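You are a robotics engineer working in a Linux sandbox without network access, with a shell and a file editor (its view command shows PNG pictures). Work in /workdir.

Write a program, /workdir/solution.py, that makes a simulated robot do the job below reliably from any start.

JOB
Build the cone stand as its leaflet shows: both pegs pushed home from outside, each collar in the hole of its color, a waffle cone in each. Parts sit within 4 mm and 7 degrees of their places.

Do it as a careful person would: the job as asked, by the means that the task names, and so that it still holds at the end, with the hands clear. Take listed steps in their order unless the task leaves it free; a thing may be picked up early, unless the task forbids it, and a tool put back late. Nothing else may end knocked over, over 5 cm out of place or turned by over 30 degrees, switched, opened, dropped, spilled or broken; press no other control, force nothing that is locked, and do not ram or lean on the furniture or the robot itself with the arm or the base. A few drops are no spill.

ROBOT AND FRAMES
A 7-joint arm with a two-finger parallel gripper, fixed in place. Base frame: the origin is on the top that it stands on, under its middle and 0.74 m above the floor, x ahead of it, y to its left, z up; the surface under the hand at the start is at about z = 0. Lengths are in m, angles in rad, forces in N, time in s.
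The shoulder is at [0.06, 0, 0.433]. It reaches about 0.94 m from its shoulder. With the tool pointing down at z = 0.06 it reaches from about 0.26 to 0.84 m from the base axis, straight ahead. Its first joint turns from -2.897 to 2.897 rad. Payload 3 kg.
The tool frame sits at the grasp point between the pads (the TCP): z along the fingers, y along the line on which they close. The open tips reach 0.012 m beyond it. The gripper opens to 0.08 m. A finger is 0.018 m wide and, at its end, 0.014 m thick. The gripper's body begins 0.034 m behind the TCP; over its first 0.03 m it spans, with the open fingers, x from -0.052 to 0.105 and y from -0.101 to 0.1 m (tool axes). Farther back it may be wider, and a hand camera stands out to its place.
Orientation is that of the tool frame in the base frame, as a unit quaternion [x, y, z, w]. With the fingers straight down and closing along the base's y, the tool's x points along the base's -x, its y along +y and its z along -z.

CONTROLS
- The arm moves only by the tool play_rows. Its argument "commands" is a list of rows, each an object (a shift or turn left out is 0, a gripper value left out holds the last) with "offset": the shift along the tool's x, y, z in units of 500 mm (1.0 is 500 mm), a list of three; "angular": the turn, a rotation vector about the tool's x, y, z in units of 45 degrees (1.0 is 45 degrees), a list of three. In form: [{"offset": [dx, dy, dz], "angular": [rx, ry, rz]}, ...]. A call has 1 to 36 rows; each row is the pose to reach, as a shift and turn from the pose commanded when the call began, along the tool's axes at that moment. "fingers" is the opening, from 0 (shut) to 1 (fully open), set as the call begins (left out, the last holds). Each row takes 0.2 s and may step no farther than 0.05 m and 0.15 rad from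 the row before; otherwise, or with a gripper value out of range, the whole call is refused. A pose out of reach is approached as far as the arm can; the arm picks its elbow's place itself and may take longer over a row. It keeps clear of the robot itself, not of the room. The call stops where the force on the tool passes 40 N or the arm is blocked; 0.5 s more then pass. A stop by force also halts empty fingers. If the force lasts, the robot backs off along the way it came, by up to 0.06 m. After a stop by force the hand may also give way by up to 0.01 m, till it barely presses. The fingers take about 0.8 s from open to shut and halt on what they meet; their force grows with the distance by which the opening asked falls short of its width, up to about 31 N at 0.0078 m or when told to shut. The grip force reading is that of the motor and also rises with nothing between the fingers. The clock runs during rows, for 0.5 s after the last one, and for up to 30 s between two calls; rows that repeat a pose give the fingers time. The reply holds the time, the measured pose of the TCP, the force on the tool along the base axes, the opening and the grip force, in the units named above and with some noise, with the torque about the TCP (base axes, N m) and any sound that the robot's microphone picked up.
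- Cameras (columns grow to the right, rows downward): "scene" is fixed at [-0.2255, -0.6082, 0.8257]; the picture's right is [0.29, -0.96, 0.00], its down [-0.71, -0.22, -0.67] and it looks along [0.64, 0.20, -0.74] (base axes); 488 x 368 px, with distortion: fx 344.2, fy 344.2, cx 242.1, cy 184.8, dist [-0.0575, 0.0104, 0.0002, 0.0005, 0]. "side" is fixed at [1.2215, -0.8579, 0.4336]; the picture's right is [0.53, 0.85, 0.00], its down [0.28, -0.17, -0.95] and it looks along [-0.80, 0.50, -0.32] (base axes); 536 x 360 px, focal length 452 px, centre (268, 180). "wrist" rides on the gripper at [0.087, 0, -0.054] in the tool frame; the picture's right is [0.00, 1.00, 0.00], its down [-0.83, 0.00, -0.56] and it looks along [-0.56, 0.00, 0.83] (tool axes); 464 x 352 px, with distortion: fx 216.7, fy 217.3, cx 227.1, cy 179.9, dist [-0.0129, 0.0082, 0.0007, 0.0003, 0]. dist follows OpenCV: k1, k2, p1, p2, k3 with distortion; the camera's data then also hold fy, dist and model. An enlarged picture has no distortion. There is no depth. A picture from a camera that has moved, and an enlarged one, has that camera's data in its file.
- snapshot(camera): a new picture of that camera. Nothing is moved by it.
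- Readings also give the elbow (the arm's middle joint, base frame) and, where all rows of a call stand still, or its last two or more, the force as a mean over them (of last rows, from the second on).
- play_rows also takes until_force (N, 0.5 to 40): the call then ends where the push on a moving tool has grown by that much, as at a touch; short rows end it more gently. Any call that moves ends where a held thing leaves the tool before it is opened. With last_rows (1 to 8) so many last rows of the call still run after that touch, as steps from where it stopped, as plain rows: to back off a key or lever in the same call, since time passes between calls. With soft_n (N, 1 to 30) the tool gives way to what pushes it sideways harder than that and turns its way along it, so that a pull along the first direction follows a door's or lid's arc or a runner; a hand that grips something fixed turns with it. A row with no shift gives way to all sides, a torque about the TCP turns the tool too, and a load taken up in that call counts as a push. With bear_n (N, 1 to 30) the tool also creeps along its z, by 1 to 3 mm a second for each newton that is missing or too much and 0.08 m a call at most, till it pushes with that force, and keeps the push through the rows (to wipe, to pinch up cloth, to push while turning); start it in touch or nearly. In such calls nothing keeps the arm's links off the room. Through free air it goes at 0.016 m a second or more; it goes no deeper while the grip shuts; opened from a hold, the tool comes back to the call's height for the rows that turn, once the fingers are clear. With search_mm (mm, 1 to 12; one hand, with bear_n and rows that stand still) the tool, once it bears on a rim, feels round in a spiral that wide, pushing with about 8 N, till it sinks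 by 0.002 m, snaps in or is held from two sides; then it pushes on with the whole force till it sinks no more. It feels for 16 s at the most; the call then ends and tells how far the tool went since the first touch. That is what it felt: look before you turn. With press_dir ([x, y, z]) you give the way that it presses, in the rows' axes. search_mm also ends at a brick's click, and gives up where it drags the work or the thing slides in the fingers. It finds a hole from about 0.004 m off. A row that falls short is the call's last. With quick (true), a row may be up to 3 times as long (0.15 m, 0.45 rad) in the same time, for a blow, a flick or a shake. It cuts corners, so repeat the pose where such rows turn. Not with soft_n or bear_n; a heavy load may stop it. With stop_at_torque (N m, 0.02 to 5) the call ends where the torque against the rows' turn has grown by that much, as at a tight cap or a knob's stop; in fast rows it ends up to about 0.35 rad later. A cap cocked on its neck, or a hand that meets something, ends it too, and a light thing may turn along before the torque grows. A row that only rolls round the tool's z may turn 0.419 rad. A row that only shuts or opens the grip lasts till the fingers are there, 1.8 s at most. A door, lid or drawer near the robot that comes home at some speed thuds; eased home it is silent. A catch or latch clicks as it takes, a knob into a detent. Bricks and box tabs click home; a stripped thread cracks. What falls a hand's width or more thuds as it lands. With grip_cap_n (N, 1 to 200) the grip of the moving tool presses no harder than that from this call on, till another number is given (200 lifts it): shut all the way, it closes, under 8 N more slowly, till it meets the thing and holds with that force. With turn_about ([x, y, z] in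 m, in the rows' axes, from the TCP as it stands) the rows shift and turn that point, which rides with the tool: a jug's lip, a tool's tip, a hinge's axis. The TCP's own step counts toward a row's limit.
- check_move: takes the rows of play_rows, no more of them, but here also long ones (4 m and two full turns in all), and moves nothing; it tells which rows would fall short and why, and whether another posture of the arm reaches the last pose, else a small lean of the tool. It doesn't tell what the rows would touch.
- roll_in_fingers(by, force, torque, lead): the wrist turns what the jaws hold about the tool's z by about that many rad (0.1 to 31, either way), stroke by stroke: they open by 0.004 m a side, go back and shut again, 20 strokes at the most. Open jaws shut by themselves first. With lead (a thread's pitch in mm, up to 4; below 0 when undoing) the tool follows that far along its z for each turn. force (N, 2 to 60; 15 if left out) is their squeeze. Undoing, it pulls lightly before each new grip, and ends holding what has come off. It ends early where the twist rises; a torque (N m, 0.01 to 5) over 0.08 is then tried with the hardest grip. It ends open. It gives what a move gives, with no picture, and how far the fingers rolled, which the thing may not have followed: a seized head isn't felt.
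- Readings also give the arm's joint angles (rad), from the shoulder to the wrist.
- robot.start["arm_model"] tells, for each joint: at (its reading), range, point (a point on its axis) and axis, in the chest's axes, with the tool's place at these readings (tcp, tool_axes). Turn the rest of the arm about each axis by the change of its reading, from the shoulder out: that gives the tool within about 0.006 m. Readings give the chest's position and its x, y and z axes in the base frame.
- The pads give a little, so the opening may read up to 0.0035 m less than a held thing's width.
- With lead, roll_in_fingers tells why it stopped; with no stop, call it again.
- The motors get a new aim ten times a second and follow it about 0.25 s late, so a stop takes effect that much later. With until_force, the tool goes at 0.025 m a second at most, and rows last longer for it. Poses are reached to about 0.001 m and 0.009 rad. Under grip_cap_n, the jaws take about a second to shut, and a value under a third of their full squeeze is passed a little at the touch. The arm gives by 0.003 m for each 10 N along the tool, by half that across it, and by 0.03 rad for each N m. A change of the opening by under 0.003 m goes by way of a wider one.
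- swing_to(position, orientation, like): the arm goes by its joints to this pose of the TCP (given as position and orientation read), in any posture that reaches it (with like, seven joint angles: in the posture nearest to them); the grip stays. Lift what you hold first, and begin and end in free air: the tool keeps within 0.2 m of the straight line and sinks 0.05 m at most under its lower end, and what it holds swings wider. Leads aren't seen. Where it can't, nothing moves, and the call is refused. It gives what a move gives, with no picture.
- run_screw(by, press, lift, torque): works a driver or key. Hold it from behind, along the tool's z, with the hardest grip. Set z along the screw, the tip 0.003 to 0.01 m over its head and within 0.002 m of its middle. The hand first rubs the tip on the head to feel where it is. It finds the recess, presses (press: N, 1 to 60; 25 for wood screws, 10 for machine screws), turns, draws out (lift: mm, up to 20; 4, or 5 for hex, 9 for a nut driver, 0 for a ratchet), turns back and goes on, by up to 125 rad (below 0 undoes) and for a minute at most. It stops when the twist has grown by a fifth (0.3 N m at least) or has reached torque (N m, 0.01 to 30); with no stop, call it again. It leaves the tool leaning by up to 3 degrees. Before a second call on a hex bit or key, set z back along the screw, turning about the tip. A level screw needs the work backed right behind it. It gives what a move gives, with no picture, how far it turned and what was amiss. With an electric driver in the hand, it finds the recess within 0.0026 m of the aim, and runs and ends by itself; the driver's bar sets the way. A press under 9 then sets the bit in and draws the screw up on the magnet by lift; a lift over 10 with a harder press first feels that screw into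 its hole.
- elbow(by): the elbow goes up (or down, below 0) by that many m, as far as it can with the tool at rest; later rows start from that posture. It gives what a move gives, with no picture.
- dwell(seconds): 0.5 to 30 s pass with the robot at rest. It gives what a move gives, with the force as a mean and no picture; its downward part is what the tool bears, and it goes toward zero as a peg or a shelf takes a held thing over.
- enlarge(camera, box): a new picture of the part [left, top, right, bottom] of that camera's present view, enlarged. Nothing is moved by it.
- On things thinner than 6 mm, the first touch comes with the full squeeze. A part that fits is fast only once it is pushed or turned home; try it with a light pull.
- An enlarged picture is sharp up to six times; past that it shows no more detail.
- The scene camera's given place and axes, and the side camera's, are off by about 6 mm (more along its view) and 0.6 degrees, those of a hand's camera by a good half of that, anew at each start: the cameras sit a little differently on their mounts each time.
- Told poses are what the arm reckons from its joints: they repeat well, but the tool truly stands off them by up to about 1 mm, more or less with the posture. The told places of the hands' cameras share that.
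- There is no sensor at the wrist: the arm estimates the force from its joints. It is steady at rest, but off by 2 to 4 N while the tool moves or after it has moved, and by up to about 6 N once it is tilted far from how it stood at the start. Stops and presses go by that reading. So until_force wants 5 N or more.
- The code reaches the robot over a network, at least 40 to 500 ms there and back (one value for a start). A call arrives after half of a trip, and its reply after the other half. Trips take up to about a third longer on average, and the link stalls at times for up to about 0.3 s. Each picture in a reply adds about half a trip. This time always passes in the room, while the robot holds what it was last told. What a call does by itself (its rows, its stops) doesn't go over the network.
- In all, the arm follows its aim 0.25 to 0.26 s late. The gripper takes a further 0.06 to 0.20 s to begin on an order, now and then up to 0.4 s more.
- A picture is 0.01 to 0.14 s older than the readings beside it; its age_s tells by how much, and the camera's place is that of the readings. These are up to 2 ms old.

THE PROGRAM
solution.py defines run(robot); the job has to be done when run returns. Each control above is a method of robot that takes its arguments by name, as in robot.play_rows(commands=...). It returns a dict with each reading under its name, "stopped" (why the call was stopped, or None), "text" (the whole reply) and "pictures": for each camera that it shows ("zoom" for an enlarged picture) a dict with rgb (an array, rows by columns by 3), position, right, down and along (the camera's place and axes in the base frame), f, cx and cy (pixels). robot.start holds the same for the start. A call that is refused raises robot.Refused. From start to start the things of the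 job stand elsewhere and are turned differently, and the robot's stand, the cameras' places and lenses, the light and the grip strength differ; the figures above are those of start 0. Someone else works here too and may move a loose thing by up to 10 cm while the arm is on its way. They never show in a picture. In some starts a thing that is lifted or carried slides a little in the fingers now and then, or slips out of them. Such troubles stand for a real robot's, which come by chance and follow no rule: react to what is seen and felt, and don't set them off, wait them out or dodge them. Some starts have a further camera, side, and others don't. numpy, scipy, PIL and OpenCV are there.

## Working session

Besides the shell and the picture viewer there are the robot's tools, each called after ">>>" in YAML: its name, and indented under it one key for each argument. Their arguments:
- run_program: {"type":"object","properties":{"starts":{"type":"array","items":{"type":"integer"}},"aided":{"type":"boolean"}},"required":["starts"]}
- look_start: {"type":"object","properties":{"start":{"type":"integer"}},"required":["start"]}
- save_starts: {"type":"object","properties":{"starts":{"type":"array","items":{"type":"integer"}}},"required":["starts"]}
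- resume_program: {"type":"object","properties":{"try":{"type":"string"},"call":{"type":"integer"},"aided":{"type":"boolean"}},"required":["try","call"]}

Start 0 reads:
clock: 0.0
position: [0.4877, -0.1167, 0.2494]
orientation: [0.0, 1.0, 0.0, 0.001]
contact_force: [0.0, 0.0, 0.0]
moment: [0.0, 0.0, 0.0]
gripper_width: 0.08
finger_force: 0.0
joint angles: [-0.262, 0.026, -0.005, 2.588, 0.0, 0.525, -0.265]
elbow: [0.148, -0.0241, 0.747]
chest position: [-0.0001, 0.0001, 0.4328]
chest axes: [[1.0, -0.0004, 0.0], [0.0004, 1.0, 0.0], [0.0, 0.0, 1.0]]
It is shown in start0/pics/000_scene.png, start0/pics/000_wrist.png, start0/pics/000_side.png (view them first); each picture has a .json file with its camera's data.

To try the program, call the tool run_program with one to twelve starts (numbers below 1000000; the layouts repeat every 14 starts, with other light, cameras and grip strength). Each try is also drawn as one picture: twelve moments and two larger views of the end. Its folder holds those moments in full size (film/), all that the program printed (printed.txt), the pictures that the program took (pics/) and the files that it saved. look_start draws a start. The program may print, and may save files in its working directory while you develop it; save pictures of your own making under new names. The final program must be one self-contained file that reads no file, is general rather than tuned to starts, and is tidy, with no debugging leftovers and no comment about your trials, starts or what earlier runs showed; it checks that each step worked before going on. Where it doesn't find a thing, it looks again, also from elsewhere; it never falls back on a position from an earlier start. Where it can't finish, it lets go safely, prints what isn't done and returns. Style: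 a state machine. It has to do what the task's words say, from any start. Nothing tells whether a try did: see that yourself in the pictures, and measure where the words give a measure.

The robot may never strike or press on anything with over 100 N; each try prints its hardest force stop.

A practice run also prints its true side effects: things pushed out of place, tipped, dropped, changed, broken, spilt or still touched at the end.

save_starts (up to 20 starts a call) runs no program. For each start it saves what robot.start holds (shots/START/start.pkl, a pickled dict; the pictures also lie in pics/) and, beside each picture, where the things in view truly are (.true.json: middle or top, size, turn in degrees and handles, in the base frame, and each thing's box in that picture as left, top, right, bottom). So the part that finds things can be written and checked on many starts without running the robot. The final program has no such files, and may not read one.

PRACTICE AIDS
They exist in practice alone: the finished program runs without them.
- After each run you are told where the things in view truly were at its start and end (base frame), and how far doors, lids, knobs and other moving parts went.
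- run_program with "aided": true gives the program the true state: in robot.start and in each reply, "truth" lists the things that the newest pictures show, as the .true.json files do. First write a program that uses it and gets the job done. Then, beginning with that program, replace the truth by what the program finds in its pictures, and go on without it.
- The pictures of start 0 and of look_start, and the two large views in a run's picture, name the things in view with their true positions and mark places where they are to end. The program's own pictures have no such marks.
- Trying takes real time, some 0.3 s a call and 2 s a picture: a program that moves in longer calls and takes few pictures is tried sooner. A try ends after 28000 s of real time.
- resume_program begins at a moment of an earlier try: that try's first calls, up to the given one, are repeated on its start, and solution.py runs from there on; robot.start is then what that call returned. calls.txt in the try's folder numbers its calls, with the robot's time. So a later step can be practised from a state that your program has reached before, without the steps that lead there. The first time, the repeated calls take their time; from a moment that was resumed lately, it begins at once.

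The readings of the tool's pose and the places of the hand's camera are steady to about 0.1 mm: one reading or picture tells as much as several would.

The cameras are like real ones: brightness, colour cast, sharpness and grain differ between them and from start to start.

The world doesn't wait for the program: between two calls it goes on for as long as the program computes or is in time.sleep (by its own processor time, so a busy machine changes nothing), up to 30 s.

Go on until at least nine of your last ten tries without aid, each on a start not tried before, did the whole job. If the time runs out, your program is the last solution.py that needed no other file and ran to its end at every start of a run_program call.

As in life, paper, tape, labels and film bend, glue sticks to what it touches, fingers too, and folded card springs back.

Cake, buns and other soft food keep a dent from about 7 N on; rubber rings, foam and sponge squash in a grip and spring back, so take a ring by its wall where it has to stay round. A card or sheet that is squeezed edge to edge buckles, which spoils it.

```bash
cd /workdir; ls -laR . | head -50; cat start0/pics/*.json; nproc; free -g; python3 -c "import cv2, scipy, numpy; print(cv2.__version__, scipy.__version__, numpy.__version__)"
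```

```text
.:
total 16
drwxr-xr-x  4 agent agent 4096 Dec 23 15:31 .
drwxr-xr-x 22 root  root  4096 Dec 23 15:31 ..
drwxr-xr-x  2 agent agent 4096 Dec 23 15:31 pics
drwxr-xr-x  3 agent agent 4096 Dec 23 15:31 start0

./pics:
total 8
drwxr-xr-x 2 agent agent 4096 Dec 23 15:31 .
drwxr-xr-x 4 agent agent 4096 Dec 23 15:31 ..

./start0:
total 12
drwxr-xr-x 3 agent agent 4096 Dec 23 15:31 .
drwxr-xr-x 4 agent agent 4096 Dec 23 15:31 ..
drwxr-xr-x 2 agent agent 4096 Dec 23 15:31 pics

./start0/pics:
total 872
drwxr-xr-x 2 agent agent   4096 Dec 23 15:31 .
drwxr-xr-x 3 agent agent   4096 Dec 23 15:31 ..
-rw-r--r-- 1 agent agent    276 Jan  1  1970 000_scene.json
-rw-r--r-- 1 agent agent 285290 Jan  1  1970 000_scene.png
-rw-r--r-- 1 agent agent    197 Jan  1  1970 000_side.json
-rw-r--r-- 1 agent agent 338571 Jan  1  1970 000_side.png
-rw-r--r-- 1 agent agent    276 Jan  1  1970 000_wrist.json
-rw-r--r-- 1 agent agent 241712 Jan  1  1970 000_wrist.png
{"position": [-0.2255, -0.6082, 0.8257], "right": [0.2948, -0.9556, 0.0], "down": [-0.7077, -0.2183, -0.6719], "along": [0.642, 0.198, -0.7407], "f": 344.2, "cx": 242.1, "cy": 184.8, "fy": 344.2, "dist": [-0.0575, 0.0104, 0.0002, 0.0005, 0], "model": "radial", "age_s": 0.024}{"position": [1.2215, -0.8579, 0.4336], "right": [0.5269, 0.8499, 0.0], "down": [0.2757, -0.1709, -0.9459], "along": [-0.804, 0.4984, -0.3244], "f": 451.9, "cx": 268.0, "cy": 180.0, "age_s": 0.027}{"position": [0.4018, -0.1154, 0.3033], "right": [0.0011, 1.0, -0.0015], "down": [0.8265, -0.0001, 0.5629], "along": [0.5629, -0.0019, -0.8265], "f": 216.7, "cx": 227.1, "cy": 179.9, "fy": 217.3, "dist": [-0.0129, 0.0082, 0.0007, 0.0003, 0], "model": "radial", "age_s": 0.019}2
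               total        used        free      shared  buff/cache   available
Mem:               3           0           3           0           0           3
Swap:              0           0           0
4.12.0 1.16.1 2.3.5
```

View /workdir/start0/pics/000_scene.png

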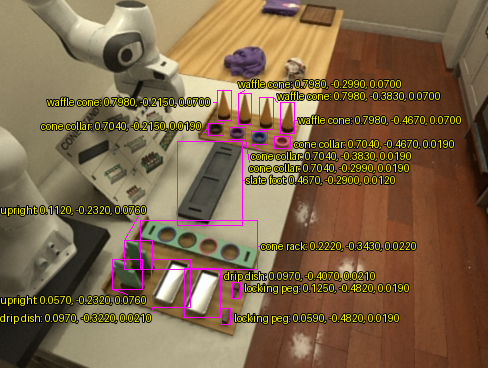

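View /workdir/start0/pics/000_wrist.png

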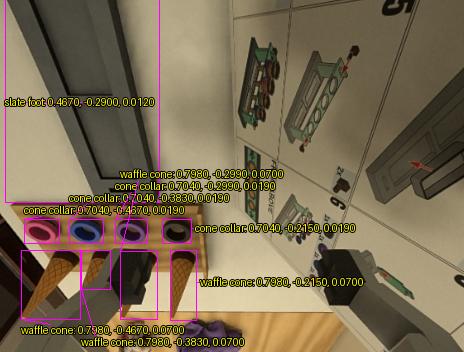

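View /workdir/start0/pics/000_side.png

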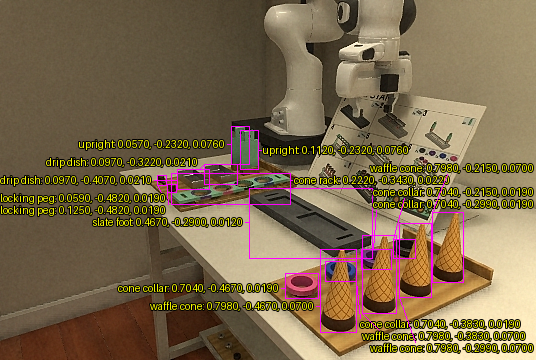

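>>> save_starts:
  starts: [0,1,2,3,4,5,6,7,8,9,10,11,12,13]

```text
shots/0: start.pkl, pics/000_scene.true.json, pics/000_wrist.true.json, pics/000_side.true.json
shots/1: start.pkl, pics/000_scene.true.json, pics/000_wrist.true.json, pics/000_side.true.json
shots/2: start.pkl, pics/000_scene.true.json, pics/000_wrist.true.json, pics/000_side.true.json
shots/3: start.pkl, pics/000_scene.true.json, pics/000_wrist.true.json, pics/000_side.true.json
shots/4: start.pkl, pics/000_scene.true.json, pics/000_wrist.true.json, pics/000_side.true.json
shots/5: start.pkl, pics/000_scene.true.json, pics/000_wrist.true.json, pics/000_side.true.json
shots/6: start.pkl, pics/000_scene.true.json, pics/000_wrist.true.json, pics/000_side.true.json
shots/7: start.pkl, pics/000_scene.true.json, pics/000_wrist.true.json, pics/000_side.true.json
shots/8: start.pkl, pics/000_scene.true.json, pics/000_wrist.true.json, pics/000_side.true.json
shots/9: start.pkl, pics/000_scene.true.json, pics/000_wrist.true.json, pics/000_side.true.json
shots/10: start.pkl, pics/000_scene.true.json, pics/000_wrist.true.json, pics/000_side.true.json
shots/11: start.pkl, pics/000_scene.true.json, pics/000_wrist.true.json, pics/000_side.true.json
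shots/12: start.pkl, pics/000_scene.true.json, pics/000_wrist.true.json, pics/000_side.true.json
shots/13: start.pkl, pics/000_scene.true.json, pics/000_wrist.true.json, pics/000_side.true.json
```

>>> look_start:
  start: 1

```text
clock: 0.0
position: [0.2375, -0.4329, 0.2878]
orientation: [0.0, 1.0, 0.0, 0.0]
contact_force: [0.0, 0.0, 0.0]
moment: [0.0, 0.0, 0.0]
gripper_width: 0.0799
finger_force: 0.0
joint angles: [-1.155, -0.005, -0.026, 2.492, 0.0, 0.654, -1.182]
elbow: [0.091, -0.075, 0.7491]
chest position: [0.0001, -0.0001, 0.4328]
chest axes: [[1.0, -0.0004, 0.0], [0.0004, 1.0, 0.0], [0.0, 0.0, 1.0]]
pictures: runs/002_start1/pics/000_scene.png, runs/002_start1/pics/000_wrist.png, runs/002_start1/pics/000_side.png
```

```bash
cd /workdir; ls shots/0 shots/0/pics; cat shots/0/pics/000_scene.true.json; echo; python3 -c "
import pickle
d=pickle.load(open('shots/0/start.pkl','rb'))
for k,v in d.items():
    if k!='pictures': print(k,v)
print({k:list(v.keys()) for k,v in d['pictures'].items()})
"
```

```text
shots/0:
pics
start.pkl

shots/0/pics:
000_scene.json
000_scene.png
000_scene.true.json
000_side.json
000_side.png
000_side.true.json
000_wrist.json
000_wrist.png
000_wrist.true.json
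{"time_s": 0.0, "things": [{"name": "slate foot", "centre": [0.467, -0.29, 0.012], "size": [0.33, 0.1, 0.024], "yaw": 0.0, "tilt": 0, "foot_top_z": [0.0, 0.024], "box": [177, 141, 242, 225]}, {"name": "drip dish", "centre": [0.097, -0.322, 0.021], "size": [0.112, 0.054, 0.022], "yaw": 0.0, "tilt": 0, "foot_top_z": [0.01, 0.032], "box": [151, 259, 190, 307]}, {"name": "upright", "centre": [0.057, -0.232, 0.076], "size": [0.008, 0.056, 0.13], "yaw": 0.0, "tilt": 0, "foot_top_z": [0.011, 0.141], "box": [112, 259, 142, 289]}, {"name": "locking peg", "centre": [0.059, -0.482, 0.019], "size": [0.036, 0.016, 0.018], "yaw": 0.0, "tilt": 0, "foot_top_z": [0.01, 0.028], "box": [221, 308, 230, 324]}, {"name": "drip dish", "centre": [0.097, -0.407, 0.021], "size": [0.112, 0.054, 0.022], "yaw": 0.0, "tilt": 0, "foot_top_z": [0.01, 0.032], "box": [184, 268, 220, 317]}, {"name": "upright", "centre": [0.112, -0.232, 0.076], "size": [0.008, 0.056, 0.13], "yaw": 0.0, "tilt": 0, "foot_top_z": [0.011, 0.141], "box": [124, 240, 152, 269]}, {"name": "locking peg", "centre": [0.125, -0.482, 0.019], "size": [0.036, 0.016, 0.018], "yaw": 180.0, "tilt": 0, "foot_top_z": [0.01, 0.028], "box": [232, 282, 240, 298]}, {"name": "cone rack", "centre": [0.222, -0.343, 0.022], "size": [0.324, 0.058, 0.008], "yaw": 90.0, "tilt": 0, "foot_top_z": [0.018, 0.026], "box": [140, 220, 257, 269]}, {"name": "cone collar", "centre": [0.704, -0.467, 0.019], "size": [0.053, 0.053, 0.018], "yaw": 0.0, "tilt": 0, "foot_top_z": [0.01, 0.028], "box": [274, 136, 290, 148]}, {"name": "waffle cone", "centre": [0.798, -0.467, 0.07], "size": [0.05, 0.05, 0.12], "yaw": 0.0, "tilt": 0, "foot_top_z": [0.01, 0.13], "box": [280, 102, 294, 133]}, {"name": "cone collar", "centre": [0.704, -0.383, 0.019], "size": [0.053, 0.053, 0.018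], "yaw": 0.0, "tilt": 0, "foot_top_z": [0.01, 0.028], "box": [251, 131, 267, 144]}, {"name": "waffle cone", "centre": [0.798, -0.383, 0.07], "size": [0.05, 0.05, 0.12], "yaw": 0.0, "tilt": 0, "foot_top_z": [0.01, 0.13], "box": [259, 97, 273, 129]}, {"name": "cone collar", "centre": [0.704, -0.299, 0.019], "size": [0.053, 0.053, 0.018], "yaw": 0.0, "tilt": 0, "foot_top_z": [0.01, 0.028], "box": [229, 127, 245, 139]}, {"name": "waffle cone", "centre": [0.798, -0.299, 0.07], "size": [0.05, 0.05, 0.12], "yaw": 0.0, "tilt": 0, "foot_top_z": [0.01, 0.13], "box": [238, 93, 251, 124]}, {"name": "cone collar", "centre": [0.704, -0.215, 0.019], "size": [0.053, 0.053, 0.018], "yaw": 0.0, "tilt": 0, "foot_top_z": [0.01, 0.028], "box": [208, 123, 223, 135]}, {"name": "waffle cone", "centre": [0.798, -0.215, 0.07], "size": [0.05, 0.05, 0.12], "yaw": 0.0, "tilt": 0, "foot_top_z": [0.01, 0.13], "box": [217, 90, 231, 120]}]}
stopped None
text clock: 0.0
position: [0.4877, -0.1167, 0.2494]
orientation: [0.0, 1.0, 0.0, 0.001]
contact_force: [0.0, 0.0, 0.0]
moment: [0.0, 0.0, 0.0]
gripper_width: 0.08
finger_force: 0.0
joint angles: [-0.262, 0.026, -0.005, 2.588, 0.0, 0.525, -0.265]
elbow: [0.148, -0.0241, 0.747]
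chest position: [-0.0001, 0.0001, 0.4328]
chest axes: [[1.0, -0.0004, 0.0], [0.0004, 1.0, 0.0], [0.0, 0.0, 1.0]]
clock 0.0
position [0.4877, -0.1167, 0.2494]
orientation [0.0, 1.0, 0.0, 0.001]
contact_force [0.0, 0.0, 0.0]
moment [0.0, 0.0, 0.0]
gripper_width 0.08
finger_force 0.0
joint angles [-0.262, 0.026, -0.005, 2.588, 0.0, 0.525, -0.265]
elbow [0.148, -0.0241, 0.747]
chest position [-0.0001, 0.0001, 0.4328]
chest axes [[1.0, -0.0004, 0.0], [0.0004, 1.0, 0.0], [0.0, 0.0, 1.0]]
arm_model {'at': [-0.2618, 0.02601, -0.00436, 2.58902, -0.00017, 0.52534, -0.26599], 'range': [[-2.86234, 2.86234], [-1.72788, 1.72788], [-2.86234, 2.86234], [0.10472, 3.03687], [-2.86234, 2.86234], [-0.57596, 3.12414], [-3.64774, 2.07694]], 'point': [[0.06, 0.0, 0.0], [0.06, 0.0, 0.0], [0.0679, -0.0021, 0.3159], [0.1475, -0.0238, 0.3138], [0.4025, -0.0933, 0.0233], [0.4025, -0.0933, 0.0233], [0.4875, -0.1165, -0.0836]], 'axis': [[0.0, 0.0, 1.0], [0.2587, 0.9659, 0.0], [0.0252, -0.0067, 0.9997], [0.263, 0.9648, -0.0001], [0.4848, -0.1322, -0.8646], [0.2628, 0.9648, -0.0002], [0.001, -0.0005, -1.0]], 'slides': [False, False, False, False, False, False, False], 'tcp': [0.4876, -0.1166, -0.1836], 'tool_axes': [[-1.0, -0.0001, -0.001], [-0.0001, 1.0, -0.0005], [0.001, -0.0005, -1.0]]}
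{'scene': ['position', 'right', 'down', 'along', 'f', 'cx', 'cy', 'fy', 'dist', 'model', 'age_s', 'rgb'], 'wrist': ['position', 'right', 'down', 'along', 'f', 'cx', 'cy', 'fy', 'dist', 'model', 'age_s', 'rgb'], 'side': ['position', 'right', 'down', 'along', 'f', 'cx', 'cy', 'age_s', 'rgb']}
```

View /workdir/runs/002_start1/pics/000_scene.png

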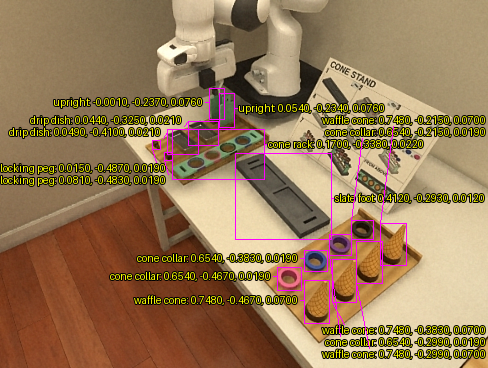

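```bash
cd /workdir; mkdir -p tmp; cat > tmp/sheet.py <<'E'
import pickle, numpy as np, cv2, json
for cam in ['scene','side','wrist']:
    ims=[]
    for s in range(14):
        d=pickle.load(open(f'shots/{s}/start.pkl','rb'))
        p=d['pictures'].get(cam)
        im=np.zeros((368,488,3),np.uint8) if p is None else cv2.resize(p['rgb'],(488,368))
        im=im.copy()
        cv2.putText(im,str(s),(5,25),0,0.9,(255,255,0),2)
        ims.append(im)
        if p is not None: print(cam,s,p['rgb'].shape,np.round(p['position'],3),p['f'],p.get('dist'))
    ims+= [np.zeros_like(ims[0])]*2
    S=np.vstack([np.hstack(ims[i*4:i*4+4]) for i in range(4)])
    cv2.imwrite(f'tmp/sheet_{cam}.png',S[...,::-1])
for s in range(14):
    d=pickle.load(open(f'shots/{s}/start.pkl','rb'))
    print(s,d['position'],d['orientation'],d['chest position'])
    T={}
    for cam in ['scene','side','wrist']:
        for t in json.load(open(f'shots/{s}/pics/000_{cam}.true.json'))['things']:
            T[(t['name'],tuple(t['centre']))]=t
    for k in sorted(T):
        t=T[k]; print('   ',t['name'],t['centre'],t['size'],t['yaw'],t['tilt'])
E
python3 tmp/sheet.py
```

```text
scene 0 (368, 488, 3) [-0.226 -0.608  0.826] 344.2 [-0.0575  0.0104  0.0002  0.0005  0.    ]
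scene 1 (368, 488, 3) [ 0.981 -0.841  0.766] 371.7 [-0.0575  0.0104  0.0002  0.0005  0.    ]
scene 2 (368, 488, 3) [ 0.963 -0.742  0.858] 389.3 [-0.0575  0.0104  0.0002  0.0005  0.    ]
scene 3 (368, 488, 3) [ 1.097 -0.732  0.78 ] 400.7 [-0.0575  0.0104  0.0002  0.0005  0.    ]
scene 4 (368, 488, 3) [ 1.154 -0.676  0.702] 425.4 [-0.0575  0.0104  0.0002  0.0005  0.    ]
scene 5 (368, 488, 3) [ 1.184 -0.891  1.144] 471.9 [-0.0575  0.0104  0.0002  0.0005  0.    ]
scene 6 (368, 488, 3) [-0.084 -1.001  0.725] 365.7 [-0.0575  0.0104  0.0002  0.0005  0.    ]
scene 7 (368, 488, 3) [ 1.105 -0.556  0.839] 373.7 [-0.0575  0.0104  0.0002  0.0005  0.    ]
scene 8 (368, 488, 3) [ 0.995 -0.817  0.848] 379.5 [-0.0575  0.0104  0.0002  0.0005  0.    ]
scene 9 (368, 488, 3) [ 0.925 -0.857  0.856] 367.2 [-0.0575  0.0104  0.0002  0.0005  0.    ]
scene 10 (368, 488, 3) [ 0.952 -0.601  0.903] 353.0 [-0.0575  0.0104  0.0002  0.0005  0.    ]
scene 11 (368, 488, 3) [ 0.872 -0.658  0.983] 358.9 [-0.0575  0.0104  0.0002  0.0005  0.    ]
scene 12 (368, 488, 3) [-0.146 -0.703  0.887] 327.1 [-0.0575  0.0104  0.0002  0.0005  0.    ]
scene 13 (368, 488, 3) [ 0.976 -0.682  0.912] 387.2 [-0.0575  0.0104  0.0002  0.0005  0.    ]
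side 0 (360, 536, 3) [ 1.222 -0.858  0.434] 451.9 None
side 1 (360, 536, 3) [-0.418 -0.831  0.449] 477.1 None
side 2 (360, 536, 3) [-0.493 -0.623  0.47 ] 459.3 None
side 3 (360, 536, 3) [ 1.605 -0.915  0.41 ] 494.5 None
side 4 (360, 536, 3) [-0.246 -1.017  0.562] 433.8 None
side 5 (360, 536, 3) [ 1.035 -1.095  0.463] 414.3 None
side 6 (360, 536, 3) [ 1.304 -0.775  0.334] 487.2 None
side 7 (360, 536, 3) [-0.33  -0.916  0.452] 464.7 None
side 8 (360, 536, 3) [-0.246 -0.988  0.512] 444.8 None
side 9 (360, 536, 3) [-0.385 -0.831  0.414] 477.9 None
side 10 (360, 536, 3) [ 1.78  -1.191  0.732] 494.5 None
side 11 (360, 536, 3) [ 1.082 -0.978  0.502] 432.8 None
side 12 (360, 536, 3) [ 1.29  -0.63   0.523] 494.5 None
side 13 (360, 536, 3) [-0.268 -1.031  0.351] 447.9 None
wrist 0 (352, 464, 3) [ 0.402 -0.115  0.303] 216.7 [-0.0129  0.0082  0.0007  0.0003  0.    ]
wrist 1 (352, 464, 3) [ 0.152 -0.433  0.342] 216.7 [-0.0129  0.0082  0.0007  0.0003  0.    ]
wrist 2 (352, 464, 3) [ 0.184 -0.36   0.38 ] 216.7 [-0.0129  0.0082  0.0007  0.0003  0.    ]
wrist 3 (352, 464, 3) [ 0.114 -0.487  0.396] 216.7 [-0.0129  0.0082  0.0007  0.0003  0.    ]
wrist 4 (352, 464, 3) [ 0.066 -0.496  0.385] 216.7 [-0.0129  0.0082  0.0007  0.0003  0.    ]
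wrist 5 (352, 464, 3) [ 0.381 -0.19   0.331] 216.7 [-0.0129  0.0082  0.0007  0.0003  0.    ]
wrist 6 (352, 464, 3) [ 0.33  -0.246  0.396] 216.7 [-0.0129  0.0082  0.0007  0.0003  0.    ]
wrist 7 (352, 464, 3) [ 0.466 -0.086  0.309] 216.7 [-0.0129  0.0082  0.0007  0.0003  0.    ]
wrist 8 (352, 464, 3) [0.418 0.029 0.346] 216.7 [-0.0129  0.0082  0.0007  0.0003  0.    ]
wrist 9 (352, 464, 3) [ 0.14  -0.429  0.371] 216.7 [-0.0129  0.0082  0.0007  0.0003  0.    ]
wrist 10 (352, 464, 3) [ 0.364 -0.318  0.317] 216.7 [-0.0129  0.0082  0.0007  0.0003  0.    ]
wrist 11 (352, 464, 3) [ 0.399 -0.034  0.373] 216.7 [-0.0129  0.0082  0.0007  0.0003  0.    ]
wrist 12 (352, 464, 3) [ 0.396 -0.198  0.337] 216.7 [-0.0129  0.0082  0.0007  0.0003  0.    ]
wrist 13 (352, 464, 3) [ 0.107 -0.454  0.352] 216.7 [-0.0129  0.0082  0.0007  0.0003  0.    ]
0 [0.4877, -0.1167, 0.2494] [0.0, 1.0, 0.0, 0.001] [-0.0001, 0.0001, 0.4328]
    cone collar [0.704, -0.467, 0.019] [0.053, 0.053, 0.018] 0.0 0
    cone collar [0.704, -0.383, 0.019] [0.053, 0.053, 0.018] 0.0 0
    cone collar [0.704, -0.299, 0.019] [0.053, 0.053, 0.018] 0.0 0
    cone collar [0.704, -0.215, 0.019] [0.053, 0.053, 0.018] 0.0 0
    cone rack [0.222, -0.343, 0.022] [0.324, 0.058, 0.008] 90.0 0
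    drip dish [0.097, -0.407, 0.021] [0.112, 0.054, 0.022] 0.0 0
    drip dish [0.097, -0.322, 0.021] [0.112, 0.054, 0.022] 0.0 0
    locking peg [0.059, -0.482, 0.019] [0.036, 0.016, 0.018] 0.0 0
    locking peg [0.125, -0.482, 0.019] [0.036, 0.016, 0.018] 180.0 0
    slate foot [0.467, -0.29, 0.012] [0.33, 0.1, 0.024] 0.0 0
    upright [0.057, -0.232, 0.076] [0.008, 0.056, 0.13] 0.0 0
    upright [0.112, -0.232, 0.076] [0.008, 0.056, 0.13] 0.0 0
    waffle cone [0.798, -0.467, 0.07] [0.05, 0.05, 0.12] 0.0 0
    waffle cone [0.798, -0.383, 0.07] [0.05, 0.05, 0.12] 0.0 0
    waffle cone [0.798, -0.299, 0.07] [0.05, 0.05, 0.12] 0.0 0
    waffle cone [0.798, -0.215, 0.07] [0.05, 0.05, 0.12] 0.0 0
1 [0.2375, -0.4329, 0.2878] [0.0, 1.0, 0.0, 0.0] [0.0001, -0.0001, 0.4328]
    cone collar [0.654, -0.467, 0.019] [0.053, 0.053, 0.018] 0.0 0
    cone collar [0.654, -0.383, 0.019] [0.053, 0.053, 0.018] 0.0 0
    cone collar [0.654, -0.299, 0.019] [0.053, 0.053, 0.018] 0.0 0
    cone collar [0.654, -0.215, 0.019] [0.053, 0.053, 0.018] 0.0 0
    cone rack [0.17, -0.338, 0.022] [0.324, 0.058, 0.008] 93.0 0
    drip dish [0.044, -0.325, 0.021] [0.112, 0.054, 0.022] 3.0 0
    drip dish [0.049, -0.41, 0.021] [0.112, 0.054, 0.022] 3.0 0
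    locking peg [0.015, -0.487, 0.019] [0.036, 0.016, 0.018] 3.0 0
    locking peg [0.081, -0.483, 0.019] [0.036, 0.016, 0.018] -177.0 0
    slate foot [0.412, -0.293, 0.012] [0.33, 0.1, 0.024] -5.0 0
    upright [-0.001, -0.237, 0.076] [0.008, 0.056, 0.13] 3.0 0
    upright [0.054, -0.234, 0.076] [0.008, 0.056, 0.13] 3.0 0
    waffle cone [0.748, -0.467, 0.07] [0.05, 0.05, 0.12] 0.0 0
    waffle cone [0.748, -0.383, 0.07] [0.05, 0.05, 0.12] 0.0 0
    waffle cone [0.748, -0.299, 0.07] [0.05, 0.05, 0.12] 0.0 0
    waffle cone [0.748, -0.215, 0.07] [0.05, 0.05, 0.12] 0.0 0
2 [0.2723, -0.3605, 0.326] [0.001, 1.0, 0.0, 0.002] [-0.0001, 0.0, 0.4331]
    cone collar [0.654, -0.467, 0.019] [0.053, 0.053, 0.018] 0.0 0
    cone collar [0.654, -0.383, 0.019] [0.053, 0.053, 0.018] 0.0 0
    cone collar [0.654, -0.299, 0.019] [0.053, 0.053, 0.018] 0.0 0
    cone collar [0.654, -0.215, 0.019] [0.053, 0.053, 0.018] 0.0 0
    cone rack [0.178, -0.339, 0.022] [0.324, 0.058, 0.008] 90.0 0
    drip dish [0.052, -0.403, 0.021] [0.112, 0.054, 0.022] 0.0 0
    drip dish [0.053, -0.318, 0.021] [0.112, 0.054, 0.022] 0.0 0
    locking peg [0.014, -0.478, 0.019] [0.036, 0.016, 0.018] 0.0 0
    locking peg [0.08, -0.478, 0.019] [0.036, 0.016, 0.018] 180.0 0
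    slate foot [0.404, -0.312, 0.012] [0.33, 0.1, 0.024] 4.0 0
    upright [0.013, -0.228, 0.076] [0.008, 0.056, 0.13] 0.0 0
    upright [0.068, -0.228, 0.076] [0.008, 0.056, 0.13] 0.0 0
    waffle cone [0.748, -0.467, 0.07] [0.05, 0.05, 0.12] 0.0 0
    waffle cone [0.748, -0.383, 0.07] [0.05, 0.05, 0.12] 0.0 0
    waffle cone [0.748, -0.299, 0.07] [0.05, 0.05, 0.12] 0.0 0
    waffle cone [0.748, -0.215, 0.07] [0.05, 0.05, 0.12] 0.0 0
3 [0.1995, -0.4873, 0.3415] [0.0, 1.0, 0.0, 0.0] [0.0001, 0.0001, 0.433]
    cone collar [0.706, -0.462, 0.019] [0.053, 0.053, 0.018] 0.0 0
    cone collar [0.706, -0.378, 0.019] [0.053, 0.053, 0.018] 0.0 0
    cone collar [0.707, -0.294, 0.019] [0.053, 0.053, 0.018] 0.0 0
    cone collar [0.708, -0.21, 0.019] [0.053, 0.053, 0.018] 0.0 0
    cone rack [0.218, -0.332, 0.022] [0.324, 0.058, 0.008] 92.0 0
    drip dish [0.093, -0.315, 0.021] [0.112, 0.054, 0.022] 2.0 0
    drip dish [0.095, -0.4, 0.021] [0.112, 0.054, 0.022] 2.0 0
    locking peg [0.059, -0.476, 0.019] [0.036, 0.016, 0.018] 2.0 0
    locking peg [0.125, -0.474, 0.019] [0.036, 0.016, 0.018] -178.0 0
    slate foot [0.461, -0.31, 0.012] [0.33, 0.1, 0.024] 6.0 0
    upright [0.051, -0.226, 0.076] [0.008, 0.056, 0.13] 2.0 0
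    upright [0.106, -0.225, 0.076] [0.008, 0.056, 0.13] 2.0 0
    waffle cone [0.8, -0.463, 0.07] [0.05, 0.05, 0.12] 0.0 0
    waffle cone [0.8, -0.379, 0.07] [0.05, 0.05, 0.12] 0.0 0
    waffle cone [0.801, -0.295, 0.07] [0.05, 0.05, 0.12] 0.0 0
    waffle cone [0.802, -0.211, 0.07] [0.05, 0.05, 0.12] 0.0 0
4 [0.1531, -0.4969, 0.3313] [0.001, 1.0, 0.0, 0.0] [-0.0001, -0.0, 0.4331]
    cone collar [0.654, -0.467, 0.019] [0.053, 0.053, 0.018] 0.0 0
    cone collar [0.654, -0.383, 0.019] [0.053, 0.053, 0.018] 0.0 0
    cone collar [0.654, -0.299, 0.019] [0.053, 0.053, 0.018] 0.0 0
    cone collar [0.654, -0.215, 0.019] [0.053, 0.053, 0.018] 0.0 0
    cone rack [0.171, -0.324, 0.022] [0.324, 0.058, 0.008] 90.0 0
    drip dish [0.046, -0.388, 0.021] [0.112, 0.054, 0.022] 0.0 0
    drip dish [0.047, -0.303, 0.021] [0.112, 0.054, 0.022] 0.0 0
    locking peg [0.008, -0.463, 0.019] [0.036, 0.016, 0.018] 0.0 0
    locking peg [0.074, -0.463, 0.019] [0.036, 0.016, 0.018] 180.0 0
    slate foot [0.408, -0.298, 0.012] [0.33, 0.1, 0.024] 11.0 0
    upright [0.007, -0.213, 0.076] [0.008, 0.056, 0.13] 0.0 0
    upright [0.062, -0.213, 0.076] [0.008, 0.056, 0.13] 0.0 0
    waffle cone [0.748, -0.467, 0.07] [0.05, 0.05, 0.12] 0.0 0
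    waffle cone [0.748, -0.383, 0.07] [0.05, 0.05, 0.12] 0.0 0
    waffle cone [0.748, -0.299, 0.07] [0.05, 0.05, 0.12] 0.0 0
    waffle cone [0.748, -0.215, 0.07] [0.05, 0.05, 0.12] 0.0 0
5 [0.4668, -0.1914, 0.2773] [0.0, 1.0, 0.0, 0.0] [0.0001, 0.0, 0.4329]
    cone collar [0.704, -0.467, 0.019] [0.053, 0.053, 0.018] 0.0 0
    cone collar [0.704, -0.383, 0.019] [0.053, 0.053, 0.018] 0.0 0
    cone collar [0.704, -0.299, 0.019] [0.053, 0.053, 0.018] 0.0 0
    cone collar [0.704, -0.215, 0.019] [0.053, 0.053, 0.018] 0.0 0
    cone rack [0.222, -0.343, 0.022] [0.324, 0.058, 0.008] 90.0 0
    drip dish [0.097, -0.407, 0.021] [0.112, 0.054, 0.022] 0.0 0
    drip dish [0.097, -0.322, 0.021] [0.112, 0.054, 0.022] 0.0 0
    locking peg [0.059, -0.482, 0.019] [0.036, 0.016, 0.018] 0.0 0
    locking peg [0.125, -0.482, 0.019] [0.036, 0.016, 0.018] 180.0 0
    slate foot [0.449, -0.309, 0.012] [0.33, 0.1, 0.024] -6.0 0
    upright [0.057, -0.232, 0.076] [0.008, 0.056, 0.13] 0.0 0
    upright [0.112, -0.232, 0.076] [0.008, 0.056, 0.13] 0.0 0
    waffle cone [0.798, -0.467, 0.07] [0.05, 0.05, 0.12] 0.0 0
    waffle cone [0.798, -0.383, 0.07] [0.05, 0.05, 0.12] 0.0 0
    waffle cone [0.798, -0.299, 0.07] [0.05, 0.05, 0.12] 0.0 0
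    waffle cone [0.798, -0.215, 0.07] [0.05, 0.05, 0.12] 0.0 0
6 [0.4185, -0.2456, 0.3419] [0.001, 1.0, 0.0, 0.0] [0.0001, -0.0002, 0.4329]
    cone collar [0.704, -0.467, 0.019] [0.053, 0.053, 0.018] 0.0 0
    cone collar [0.704, -0.383, 0.019] [0.053, 0.053, 0.018] 0.0 0
    cone collar [0.704, -0.299, 0.019] [0.053, 0.053, 0.018] 0.0 0
    cone collar [0.704, -0.215, 0.019] [0.053, 0.053, 0.018] 0.0 0
    cone rack [0.222, -0.343, 0.022] [0.324, 0.058, 0.008] 90.0 0
    drip dish [0.097, -0.407, 0.021] [0.112, 0.054, 0.022] 0.0 0
    drip dish [0.097, -0.322, 0.021] [0.112, 0.054, 0.022] 0.0 0
    locking peg [0.059, -0.482, 0.019] [0.036, 0.016, 0.018] 0.0 0
    locking peg [0.125, -0.482, 0.019] [0.036, 0.016, 0.018] 180.0 0
    slate foot [0.448, -0.295, 0.012] [0.33, 0.1, 0.024] -1.0 0
    upright [0.057, -0.232, 0.076] [0.008, 0.056, 0.13] 0.0 0
    upright [0.112, -0.232, 0.076] [0.008, 0.056, 0.13] 0.0 0
    waffle cone [0.798, -0.467, 0.07] [0.05, 0.05, 0.12] 0.0 0
    waffle cone [0.798, -0.383, 0.07] [0.05, 0.05, 0.12] 0.0 0
    waffle cone [0.798, -0.299, 0.07] [0.05, 0.05, 0.12] 0.0 0
    waffle cone [0.798, -0.215, 0.07] [0.05, 0.05, 0.12] 0.0 0
7 [0.5523, -0.0878, 0.2554] [0.001, 1.0, 0.001, -0.001] [-0.0, 0.0, 0.4329]
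    cone collar [0.704, -0.467, 0.019] [0.053, 0.053, 0.018] 0.0 0
    cone collar [0.704, -0.383, 0.019] [0.053, 0.053, 0.018] 0.0 0
    cone collar [0.704, -0.299, 0.019] [0.053, 0.053, 0.018] 0.0 0
    cone collar [0.704, -0.215, 0.019] [0.053, 0.053, 0.018] 0.0 0
    cone rack [0.223, -0.335, 0.022] [0.324, 0.058, 0.008] 85.0 0
    drip dish [0.093, -0.388, 0.021] [0.112, 0.054, 0.022] -5.0 0
    drip dish [0.1, -0.304, 0.021] [0.112, 0.054, 0.022] -5.0 0
    locking peg [0.048, -0.46, 0.019] [0.036, 0.016, 0.018] -5.0 0
    locking peg [0.114, -0.465, 0.019] [0.036, 0.016, 0.018] 175.0 0
    slate foot [0.465, -0.334, 0.012] [0.33, 0.1, 0.024] 3.0 0
    upright [0.068, -0.21, 0.076] [0.008, 0.056, 0.13] -5.0 0
    upright [0.122, -0.215, 0.076] [0.008, 0.056, 0.13] -5.0 0
    waffle cone [0.798, -0.467, 0.07] [0.05, 0.05, 0.12] 0.0 0
    waffle cone [0.798, -0.383, 0.07] [0.05, 0.05, 0.12] 0.0 0
    waffle cone [0.798, -0.299, 0.07] [0.05, 0.05, 0.12] 0.0 0
    waffle cone [0.798, -0.215, 0.07] [0.05, 0.05, 0.12] 0.0 0
8 [0.5033, 0.0288, 0.2923] [0.001, 1.0, 0.0, 0.0] [0.0, -0.0, 0.433]
    cone collar [0.704, -0.467, 0.019] [0.053, 0.053, 0.018] 0.0 0
    cone collar [0.704, -0.383, 0.019] [0.053, 0.053, 0.018] 0.0 0
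    cone collar [0.704, -0.299, 0.019] [0.053, 0.053, 0.018] 0.0 0
    cone collar [0.704, -0.215, 0.019] [0.053, 0.053, 0.018] 0.0 0
    cone rack [0.222, -0.343, 0.022] [0.324, 0.058, 0.008] 90.0 0
    drip dish [0.097, -0.407, 0.021] [0.112, 0.054, 0.022] 0.0 0
    drip dish [0.097, -0.322, 0.021] [0.112, 0.054, 0.022] 0.0 0
    locking peg [0.059, -0.482, 0.019] [0.036, 0.016, 0.018] 0.0 0
    locking peg [0.125, -0.482, 0.019] [0.036, 0.016, 0.018] 180.0 0
    slate foot [0.446, -0.307, 0.012] [0.33, 0.1, 0.024] -3.0 0
    upright [0.057, -0.232, 0.076] [0.008, 0.056, 0.13] 0.0 0
    upright [0.112, -0.232, 0.076] [0.008, 0.056, 0.13] 0.0 0
    waffle cone [0.798, -0.467, 0.07] [0.05, 0.05, 0.12] 0.0 0
    waffle cone [0.798, -0.383, 0.07] [0.05, 0.05, 0.12] 0.0 0
    waffle cone [0.798, -0.299, 0.07] [0.05, 0.05, 0.12] 0.0 0
    waffle cone [0.798, -0.215, 0.07] [0.05, 0.05, 0.12] 0.0 0
9 [0.2279, -0.4282, 0.3167] [0.0, 1.0, 0.0, 0.0] [-0.0001, 0.0004, 0.4329]
    cone collar [0.704, -0.467, 0.019] [0.053, 0.053, 0.018] 0.0 0
    cone collar [0.704, -0.383, 0.019] [0.053, 0.053, 0.018] 0.0 0
    cone collar [0.704, -0.299, 0.019] [0.053, 0.053, 0.018] 0.0 0
    cone collar [0.704, -0.215, 0.019] [0.053, 0.053, 0.018] 0.0 0
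    cone rack [0.218, -0.335, 0.022] [0.324, 0.058, 0.008] 90.0 0
    drip dish [0.093, -0.4, 0.021] [0.112, 0.054, 0.022] 0.0 0
    drip dish [0.093, -0.315, 0.021] [0.112, 0.054, 0.022] 0.0 0
    locking peg [0.055, -0.475, 0.019] [0.036, 0.016, 0.018] 0.0 0
    locking peg [0.122, -0.475, 0.019] [0.036, 0.016, 0.018] -180.0 0
    slate foot [0.467, -0.324, 0.012] [0.33, 0.1, 0.024] -5.0 0
    upright [0.053, -0.225, 0.076] [0.008, 0.056, 0.13] 0.0 0
    upright [0.108, -0.225, 0.076] [0.008, 0.056, 0.13] 0.0 0
    waffle cone [0.798, -0.467, 0.07] [0.05, 0.05, 0.12] 0.0 0
    waffle cone [0.798, -0.383, 0.07] [0.05, 0.05, 0.12] 0.0 0
    waffle cone [0.798, -0.299, 0.07] [0.05, 0.05, 0.12] 0.0 0
    waffle cone [0.798, -0.215, 0.07] [0.05, 0.05, 0.12] 0.0 0
10 [0.4504, -0.3168, 0.2635] [0.0, 1.0, 0.0, 0.0] [0.0002, 0.0001, 0.433]
    cone collar [0.654, -0.467, 0.019] [0.053, 0.053, 0.018] 0.0 0
    cone collar [0.654, -0.383, 0.019] [0.053, 0.053, 0.018] 0.0 0
    cone collar [0.654, -0.299, 0.019] [0.053, 0.053, 0.018] 0.0 0
    cone collar [0.654, -0.215, 0.019] [0.053, 0.053, 0.018] 0.0 0
    cone rack [0.172, -0.343, 0.022] [0.324, 0.058, 0.008] 90.0 0
    drip dish [0.047, -0.407, 0.021] [0.112, 0.054, 0.022] 0.0 0
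    drip dish [0.047, -0.322, 0.021] [0.112, 0.054, 0.022] 0.0 0
    locking peg [0.009, -0.482, 0.019] [0.036, 0.016, 0.018] 0.0 0
    locking peg [0.075, -0.482, 0.019] [0.036, 0.016, 0.018] 180.0 0
    slate foot [0.408, -0.335, 0.012] [0.33, 0.1, 0.024] -5.0 0
    upright [0.007, -0.232, 0.076] [0.008, 0.056, 0.13] 0.0 0
    upright [0.062, -0.232, 0.076] [0.008, 0.056, 0.13] 0.0 0
    waffle cone [0.748, -0.467, 0.07] [0.05, 0.05, 0.12] 0.0 0
    waffle cone [0.748, -0.383, 0.07] [0.05, 0.05, 0.12] 0.0 0
    waffle cone [0.748, -0.299, 0.07] [0.05, 0.05, 0.12] 0.0 0
    waffle cone [0.748, -0.215, 0.07] [0.05, 0.05, 0.12] 0.0 0
11 [0.4844, -0.0333, 0.3195] [0.0, 1.0, 0.0, 0.002] [-0.0001, -0.0001, 0.4333]
    cone collar [0.654, -0.467, 0.019] [0.053, 0.053, 0.018] 0.0 0
    cone collar [0.654, -0.383, 0.019] [0.053, 0.053, 0.018] 0.0 0
    cone collar [0.654, -0.299, 0.019] [0.053, 0.053, 0.018] 0.0 0
    cone collar [0.654, -0.215, 0.019] [0.053, 0.053, 0.018] 0.0 0
    cone rack [0.172, -0.343, 0.022] [0.324, 0.058, 0.008] 90.0 0
    drip dish [0.047, -0.407, 0.021] [0.112, 0.054, 0.022] 0.0 0
    drip dish [0.047, -0.322, 0.021] [0.112, 0.054, 0.022] 0.0 0
    locking peg [0.009, -0.482, 0.019] [0.036, 0.016, 0.018] 0.0 0
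    locking peg [0.075, -0.482, 0.019] [0.036, 0.016, 0.018] 180.0 0
    slate foot [0.416, -0.334, 0.012] [0.33, 0.1, 0.024] 1.0 0
    upright [0.007, -0.232, 0.076] [0.008, 0.056, 0.13] 0.0 0
    upright [0.062, -0.232, 0.076] [0.008, 0.056, 0.13] 0.0 0
    waffle cone [0.748, -0.467, 0.07] [0.05, 0.05, 0.12] 0.0 0
    waffle cone [0.748, -0.383, 0.07] [0.05, 0.05, 0.12] 0.0 0
    waffle cone [0.748, -0.299, 0.07] [0.05, 0.05, 0.12] 0.0 0
    waffle cone [0.748, -0.215, 0.07] [0.05, 0.05, 0.12] 0.0 0
12 [0.4828, -0.1994, 0.283] [0.0, 1.0, 0.0, 0.0] [0.0001, 0.0001, 0.433]
    cone collar [0.704, -0.467, 0.019] [0.053, 0.053, 0.018] 0.0 0
    cone collar [0.704, -0.383, 0.019] [0.053, 0.053, 0.018] 0.0 0
    cone collar [0.704, -0.299, 0.019] [0.053, 0.053, 0.018] 0.0 0
    cone collar [0.704, -0.215, 0.019] [0.053, 0.053, 0.018] 0.0 0
    cone rack [0.219, -0.347, 0.022] [0.324, 0.058, 0.008] 88.0 0
    drip dish [0.092, -0.407, 0.021] [0.112, 0.054, 0.022] -2.0 0
    drip dish [0.094, -0.322, 0.021] [0.112, 0.054, 0.022] -2.0 0
    locking peg [0.051, -0.481, 0.019] [0.036, 0.016, 0.018] -2.0 0
    locking peg [0.117, -0.483, 0.019] [0.036, 0.016, 0.018] 178.0 0
    slate foot [0.452, -0.332, 0.012] [0.33, 0.1, 0.024] -9.0 0
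    upright [0.057, -0.231, 0.076] [0.008, 0.056, 0.13] -2.0 0
    upright [0.112, -0.233, 0.076] [0.008, 0.056, 0.13] -2.0 0
    waffle cone [0.798, -0.467, 0.07] [0.05, 0.05, 0.12] 0.0 0
    waffle cone [0.798, -0.383, 0.07] [0.05, 0.05, 0.12] 0.0 0
    waffle cone [0.798, -0.299, 0.07] [0.05, 0.05, 0.12] 0.0 0
    waffle cone [0.798, -0.215, 0.07] [0.05, 0.05, 0.12] 0.0 0
13 [0.1942, -0.455, 0.2987] [0.001, 1.0, 0.0, 0.0] [-0.0002, -0.0001, 0.4332]
    cone collar [0.704, -0.467, 0.019] [0.053, 0.053, 0.018] 0.0 0
    cone collar [0.704, -0.383, 0.019] [0.053, 0.053, 0.018] 0.0 0
    cone collar [0.704, -0.299, 0.019] [0.053, 0.053, 0.018] 0.0 0
    cone collar [0.704, -0.215, 0.019] [0.053, 0.053, 0.018] 0.0 0
    cone rack [0.219, -0.336, 0.022] [0.324, 0.058, 0.008] 86.0 0
    drip dish [0.09, -0.392, 0.021] [0.112, 0.054, 0.022] -4.0 0
    drip dish [0.095, -0.307, 0.021] [0.112, 0.054, 0.022] -4.0 0
    locking peg [0.047, -0.464, 0.019] [0.036, 0.016, 0.018] -4.0 0
    locking peg [0.113, -0.469, 0.019] [0.036, 0.016, 0.018] 176.0 0
    slate foot [0.459, -0.332, 0.012] [0.33, 0.1, 0.024] -6.0 0
    upright [0.061, -0.215, 0.076] [0.008, 0.056, 0.13] -4.0 0
    upright [0.116, -0.218, 0.076] [0.008, 0.056, 0.13] -4.0 0
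    waffle cone [0.798, -0.467, 0.07] [0.05, 0.05, 0.12] 0.0 0
    waffle cone [0.798, -0.383, 0.07] [0.05, 0.05, 0.12] 0.0 0
    waffle cone [0.798, -0.299, 0.07] [0.05, 0.05, 0.12] 0.0 0
    waffle cone [0.798, -0.215, 0.07] [0.05, 0.05, 0.12] 0.0 0
```

View /workdir/tmp/sheet_scene.png

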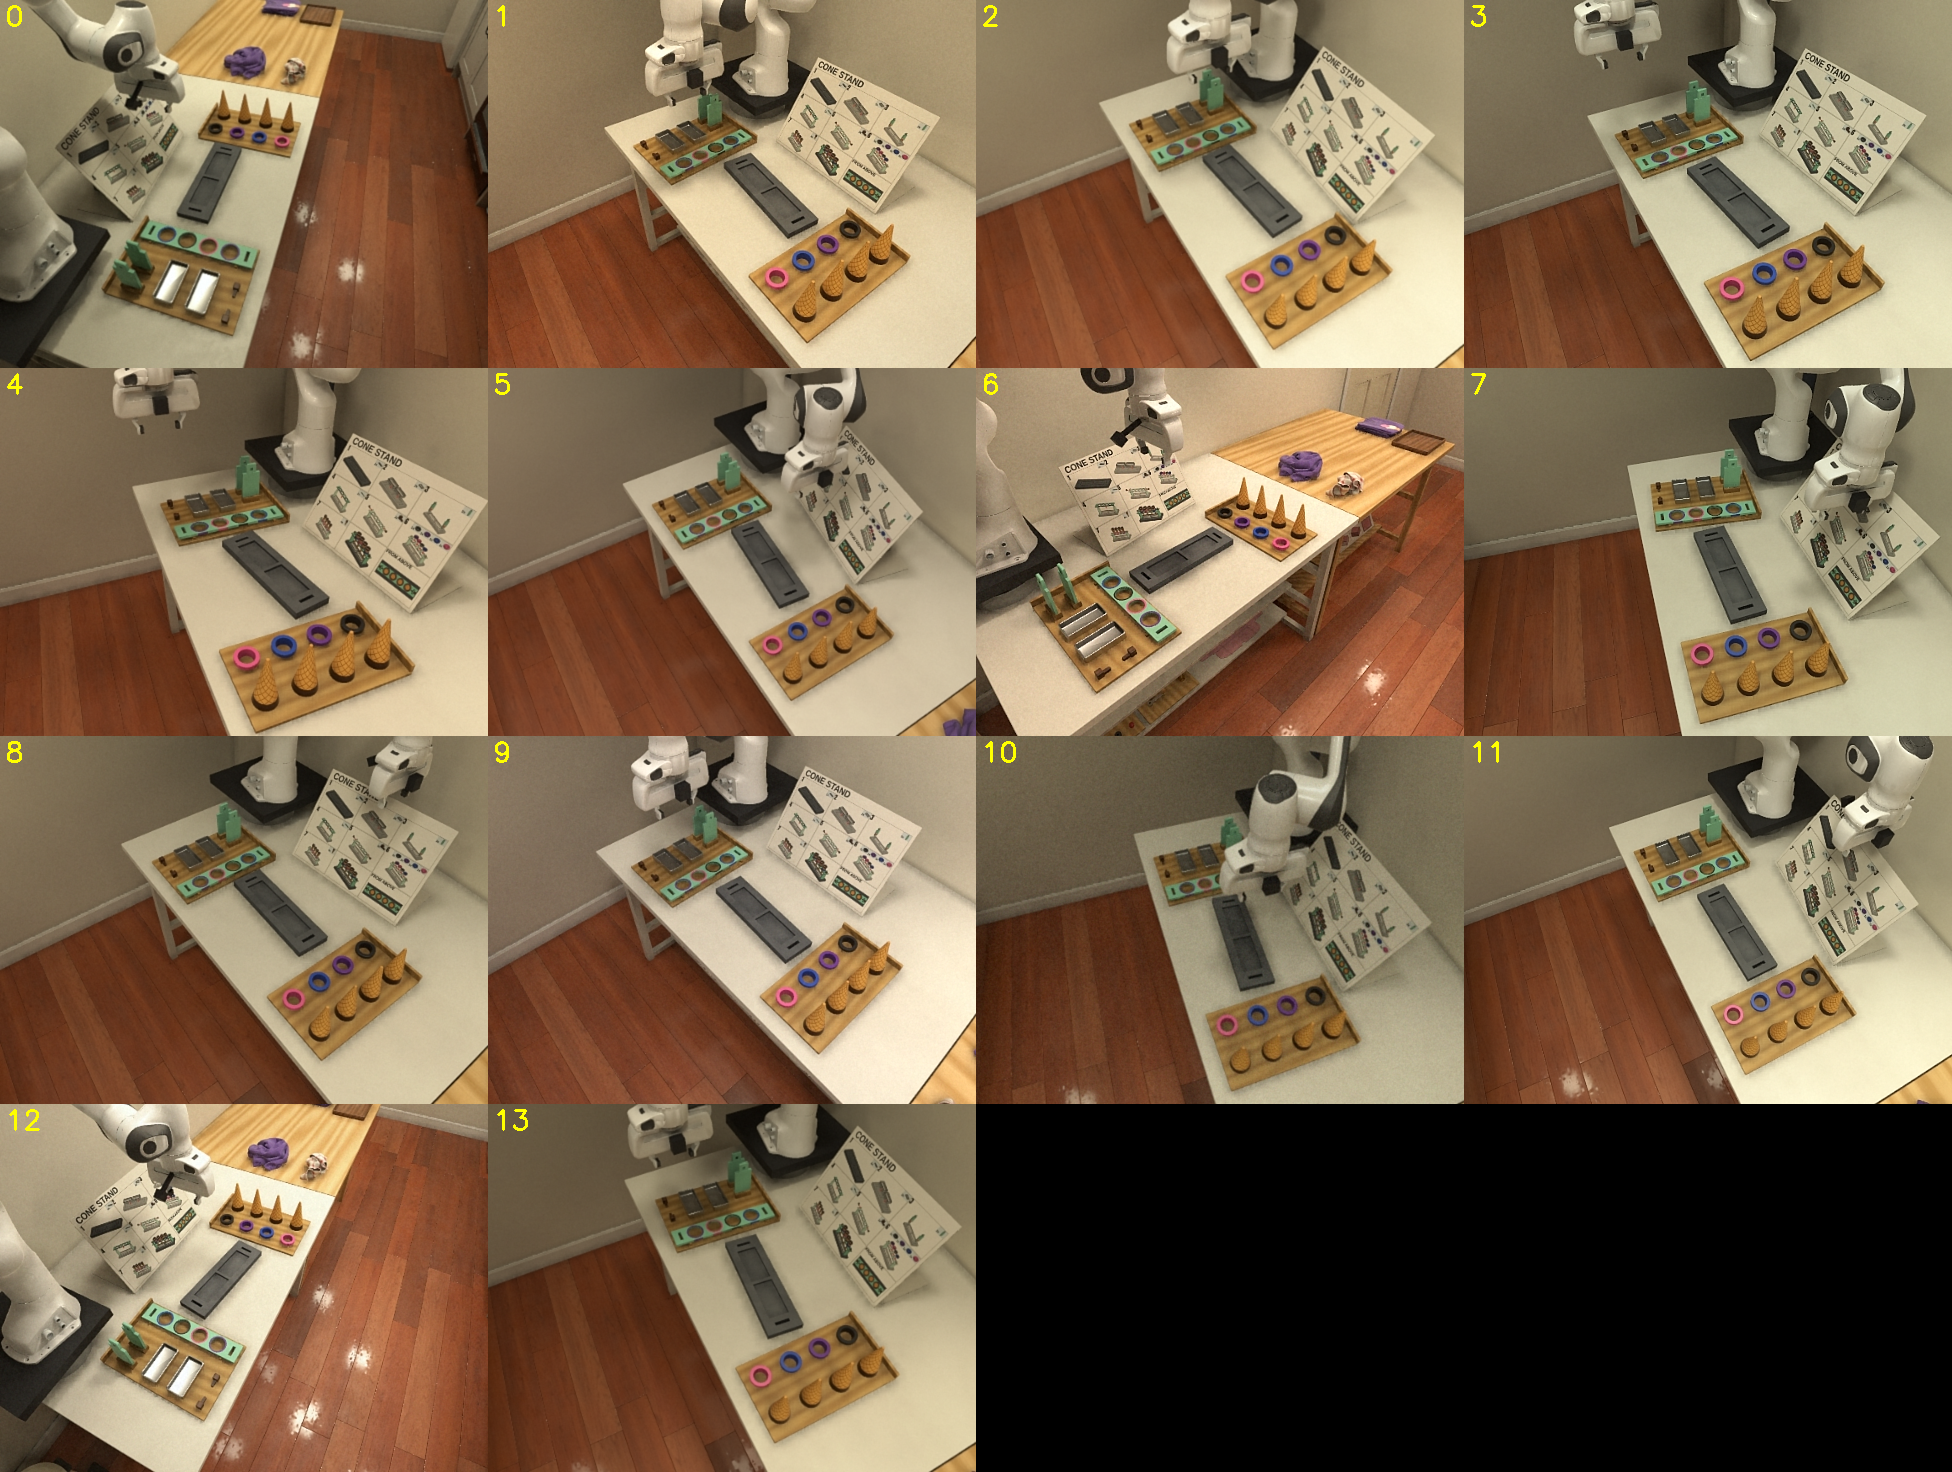

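```bash
cd /workdir; cat > solution.py <<'E'
import numpy as np, cv2
def run(robot):
    def z(cam,box,name):
        r=robot.enlarge(camera=cam,box=box)
        p=r['pictures']['zoom']
        print(name,p['rgb'].shape,{k:v for k,v in p.items() if k!='rgb'})
        cv2.imwrite(name+'.png',p['rgb'][...,::-1])
        return r
    r=z('scene',[285,50,455,220],'leaf')
    print(r['text'])
    for i,(x,y) in enumerate([(300,60),(345,80),(390,100),(290,95),(330,115),(370,135),(320,140),(345,160)]):
        z('scene',[x,y,x+70,y+60],'leaf%d'%i)
    z('scene',[140,80,280,190],'tray1')
    z('scene',[255,200,430,345],'tray2')
    z('scene',[225,145,345,245],'foot')
E
```

```text
(no output)
```

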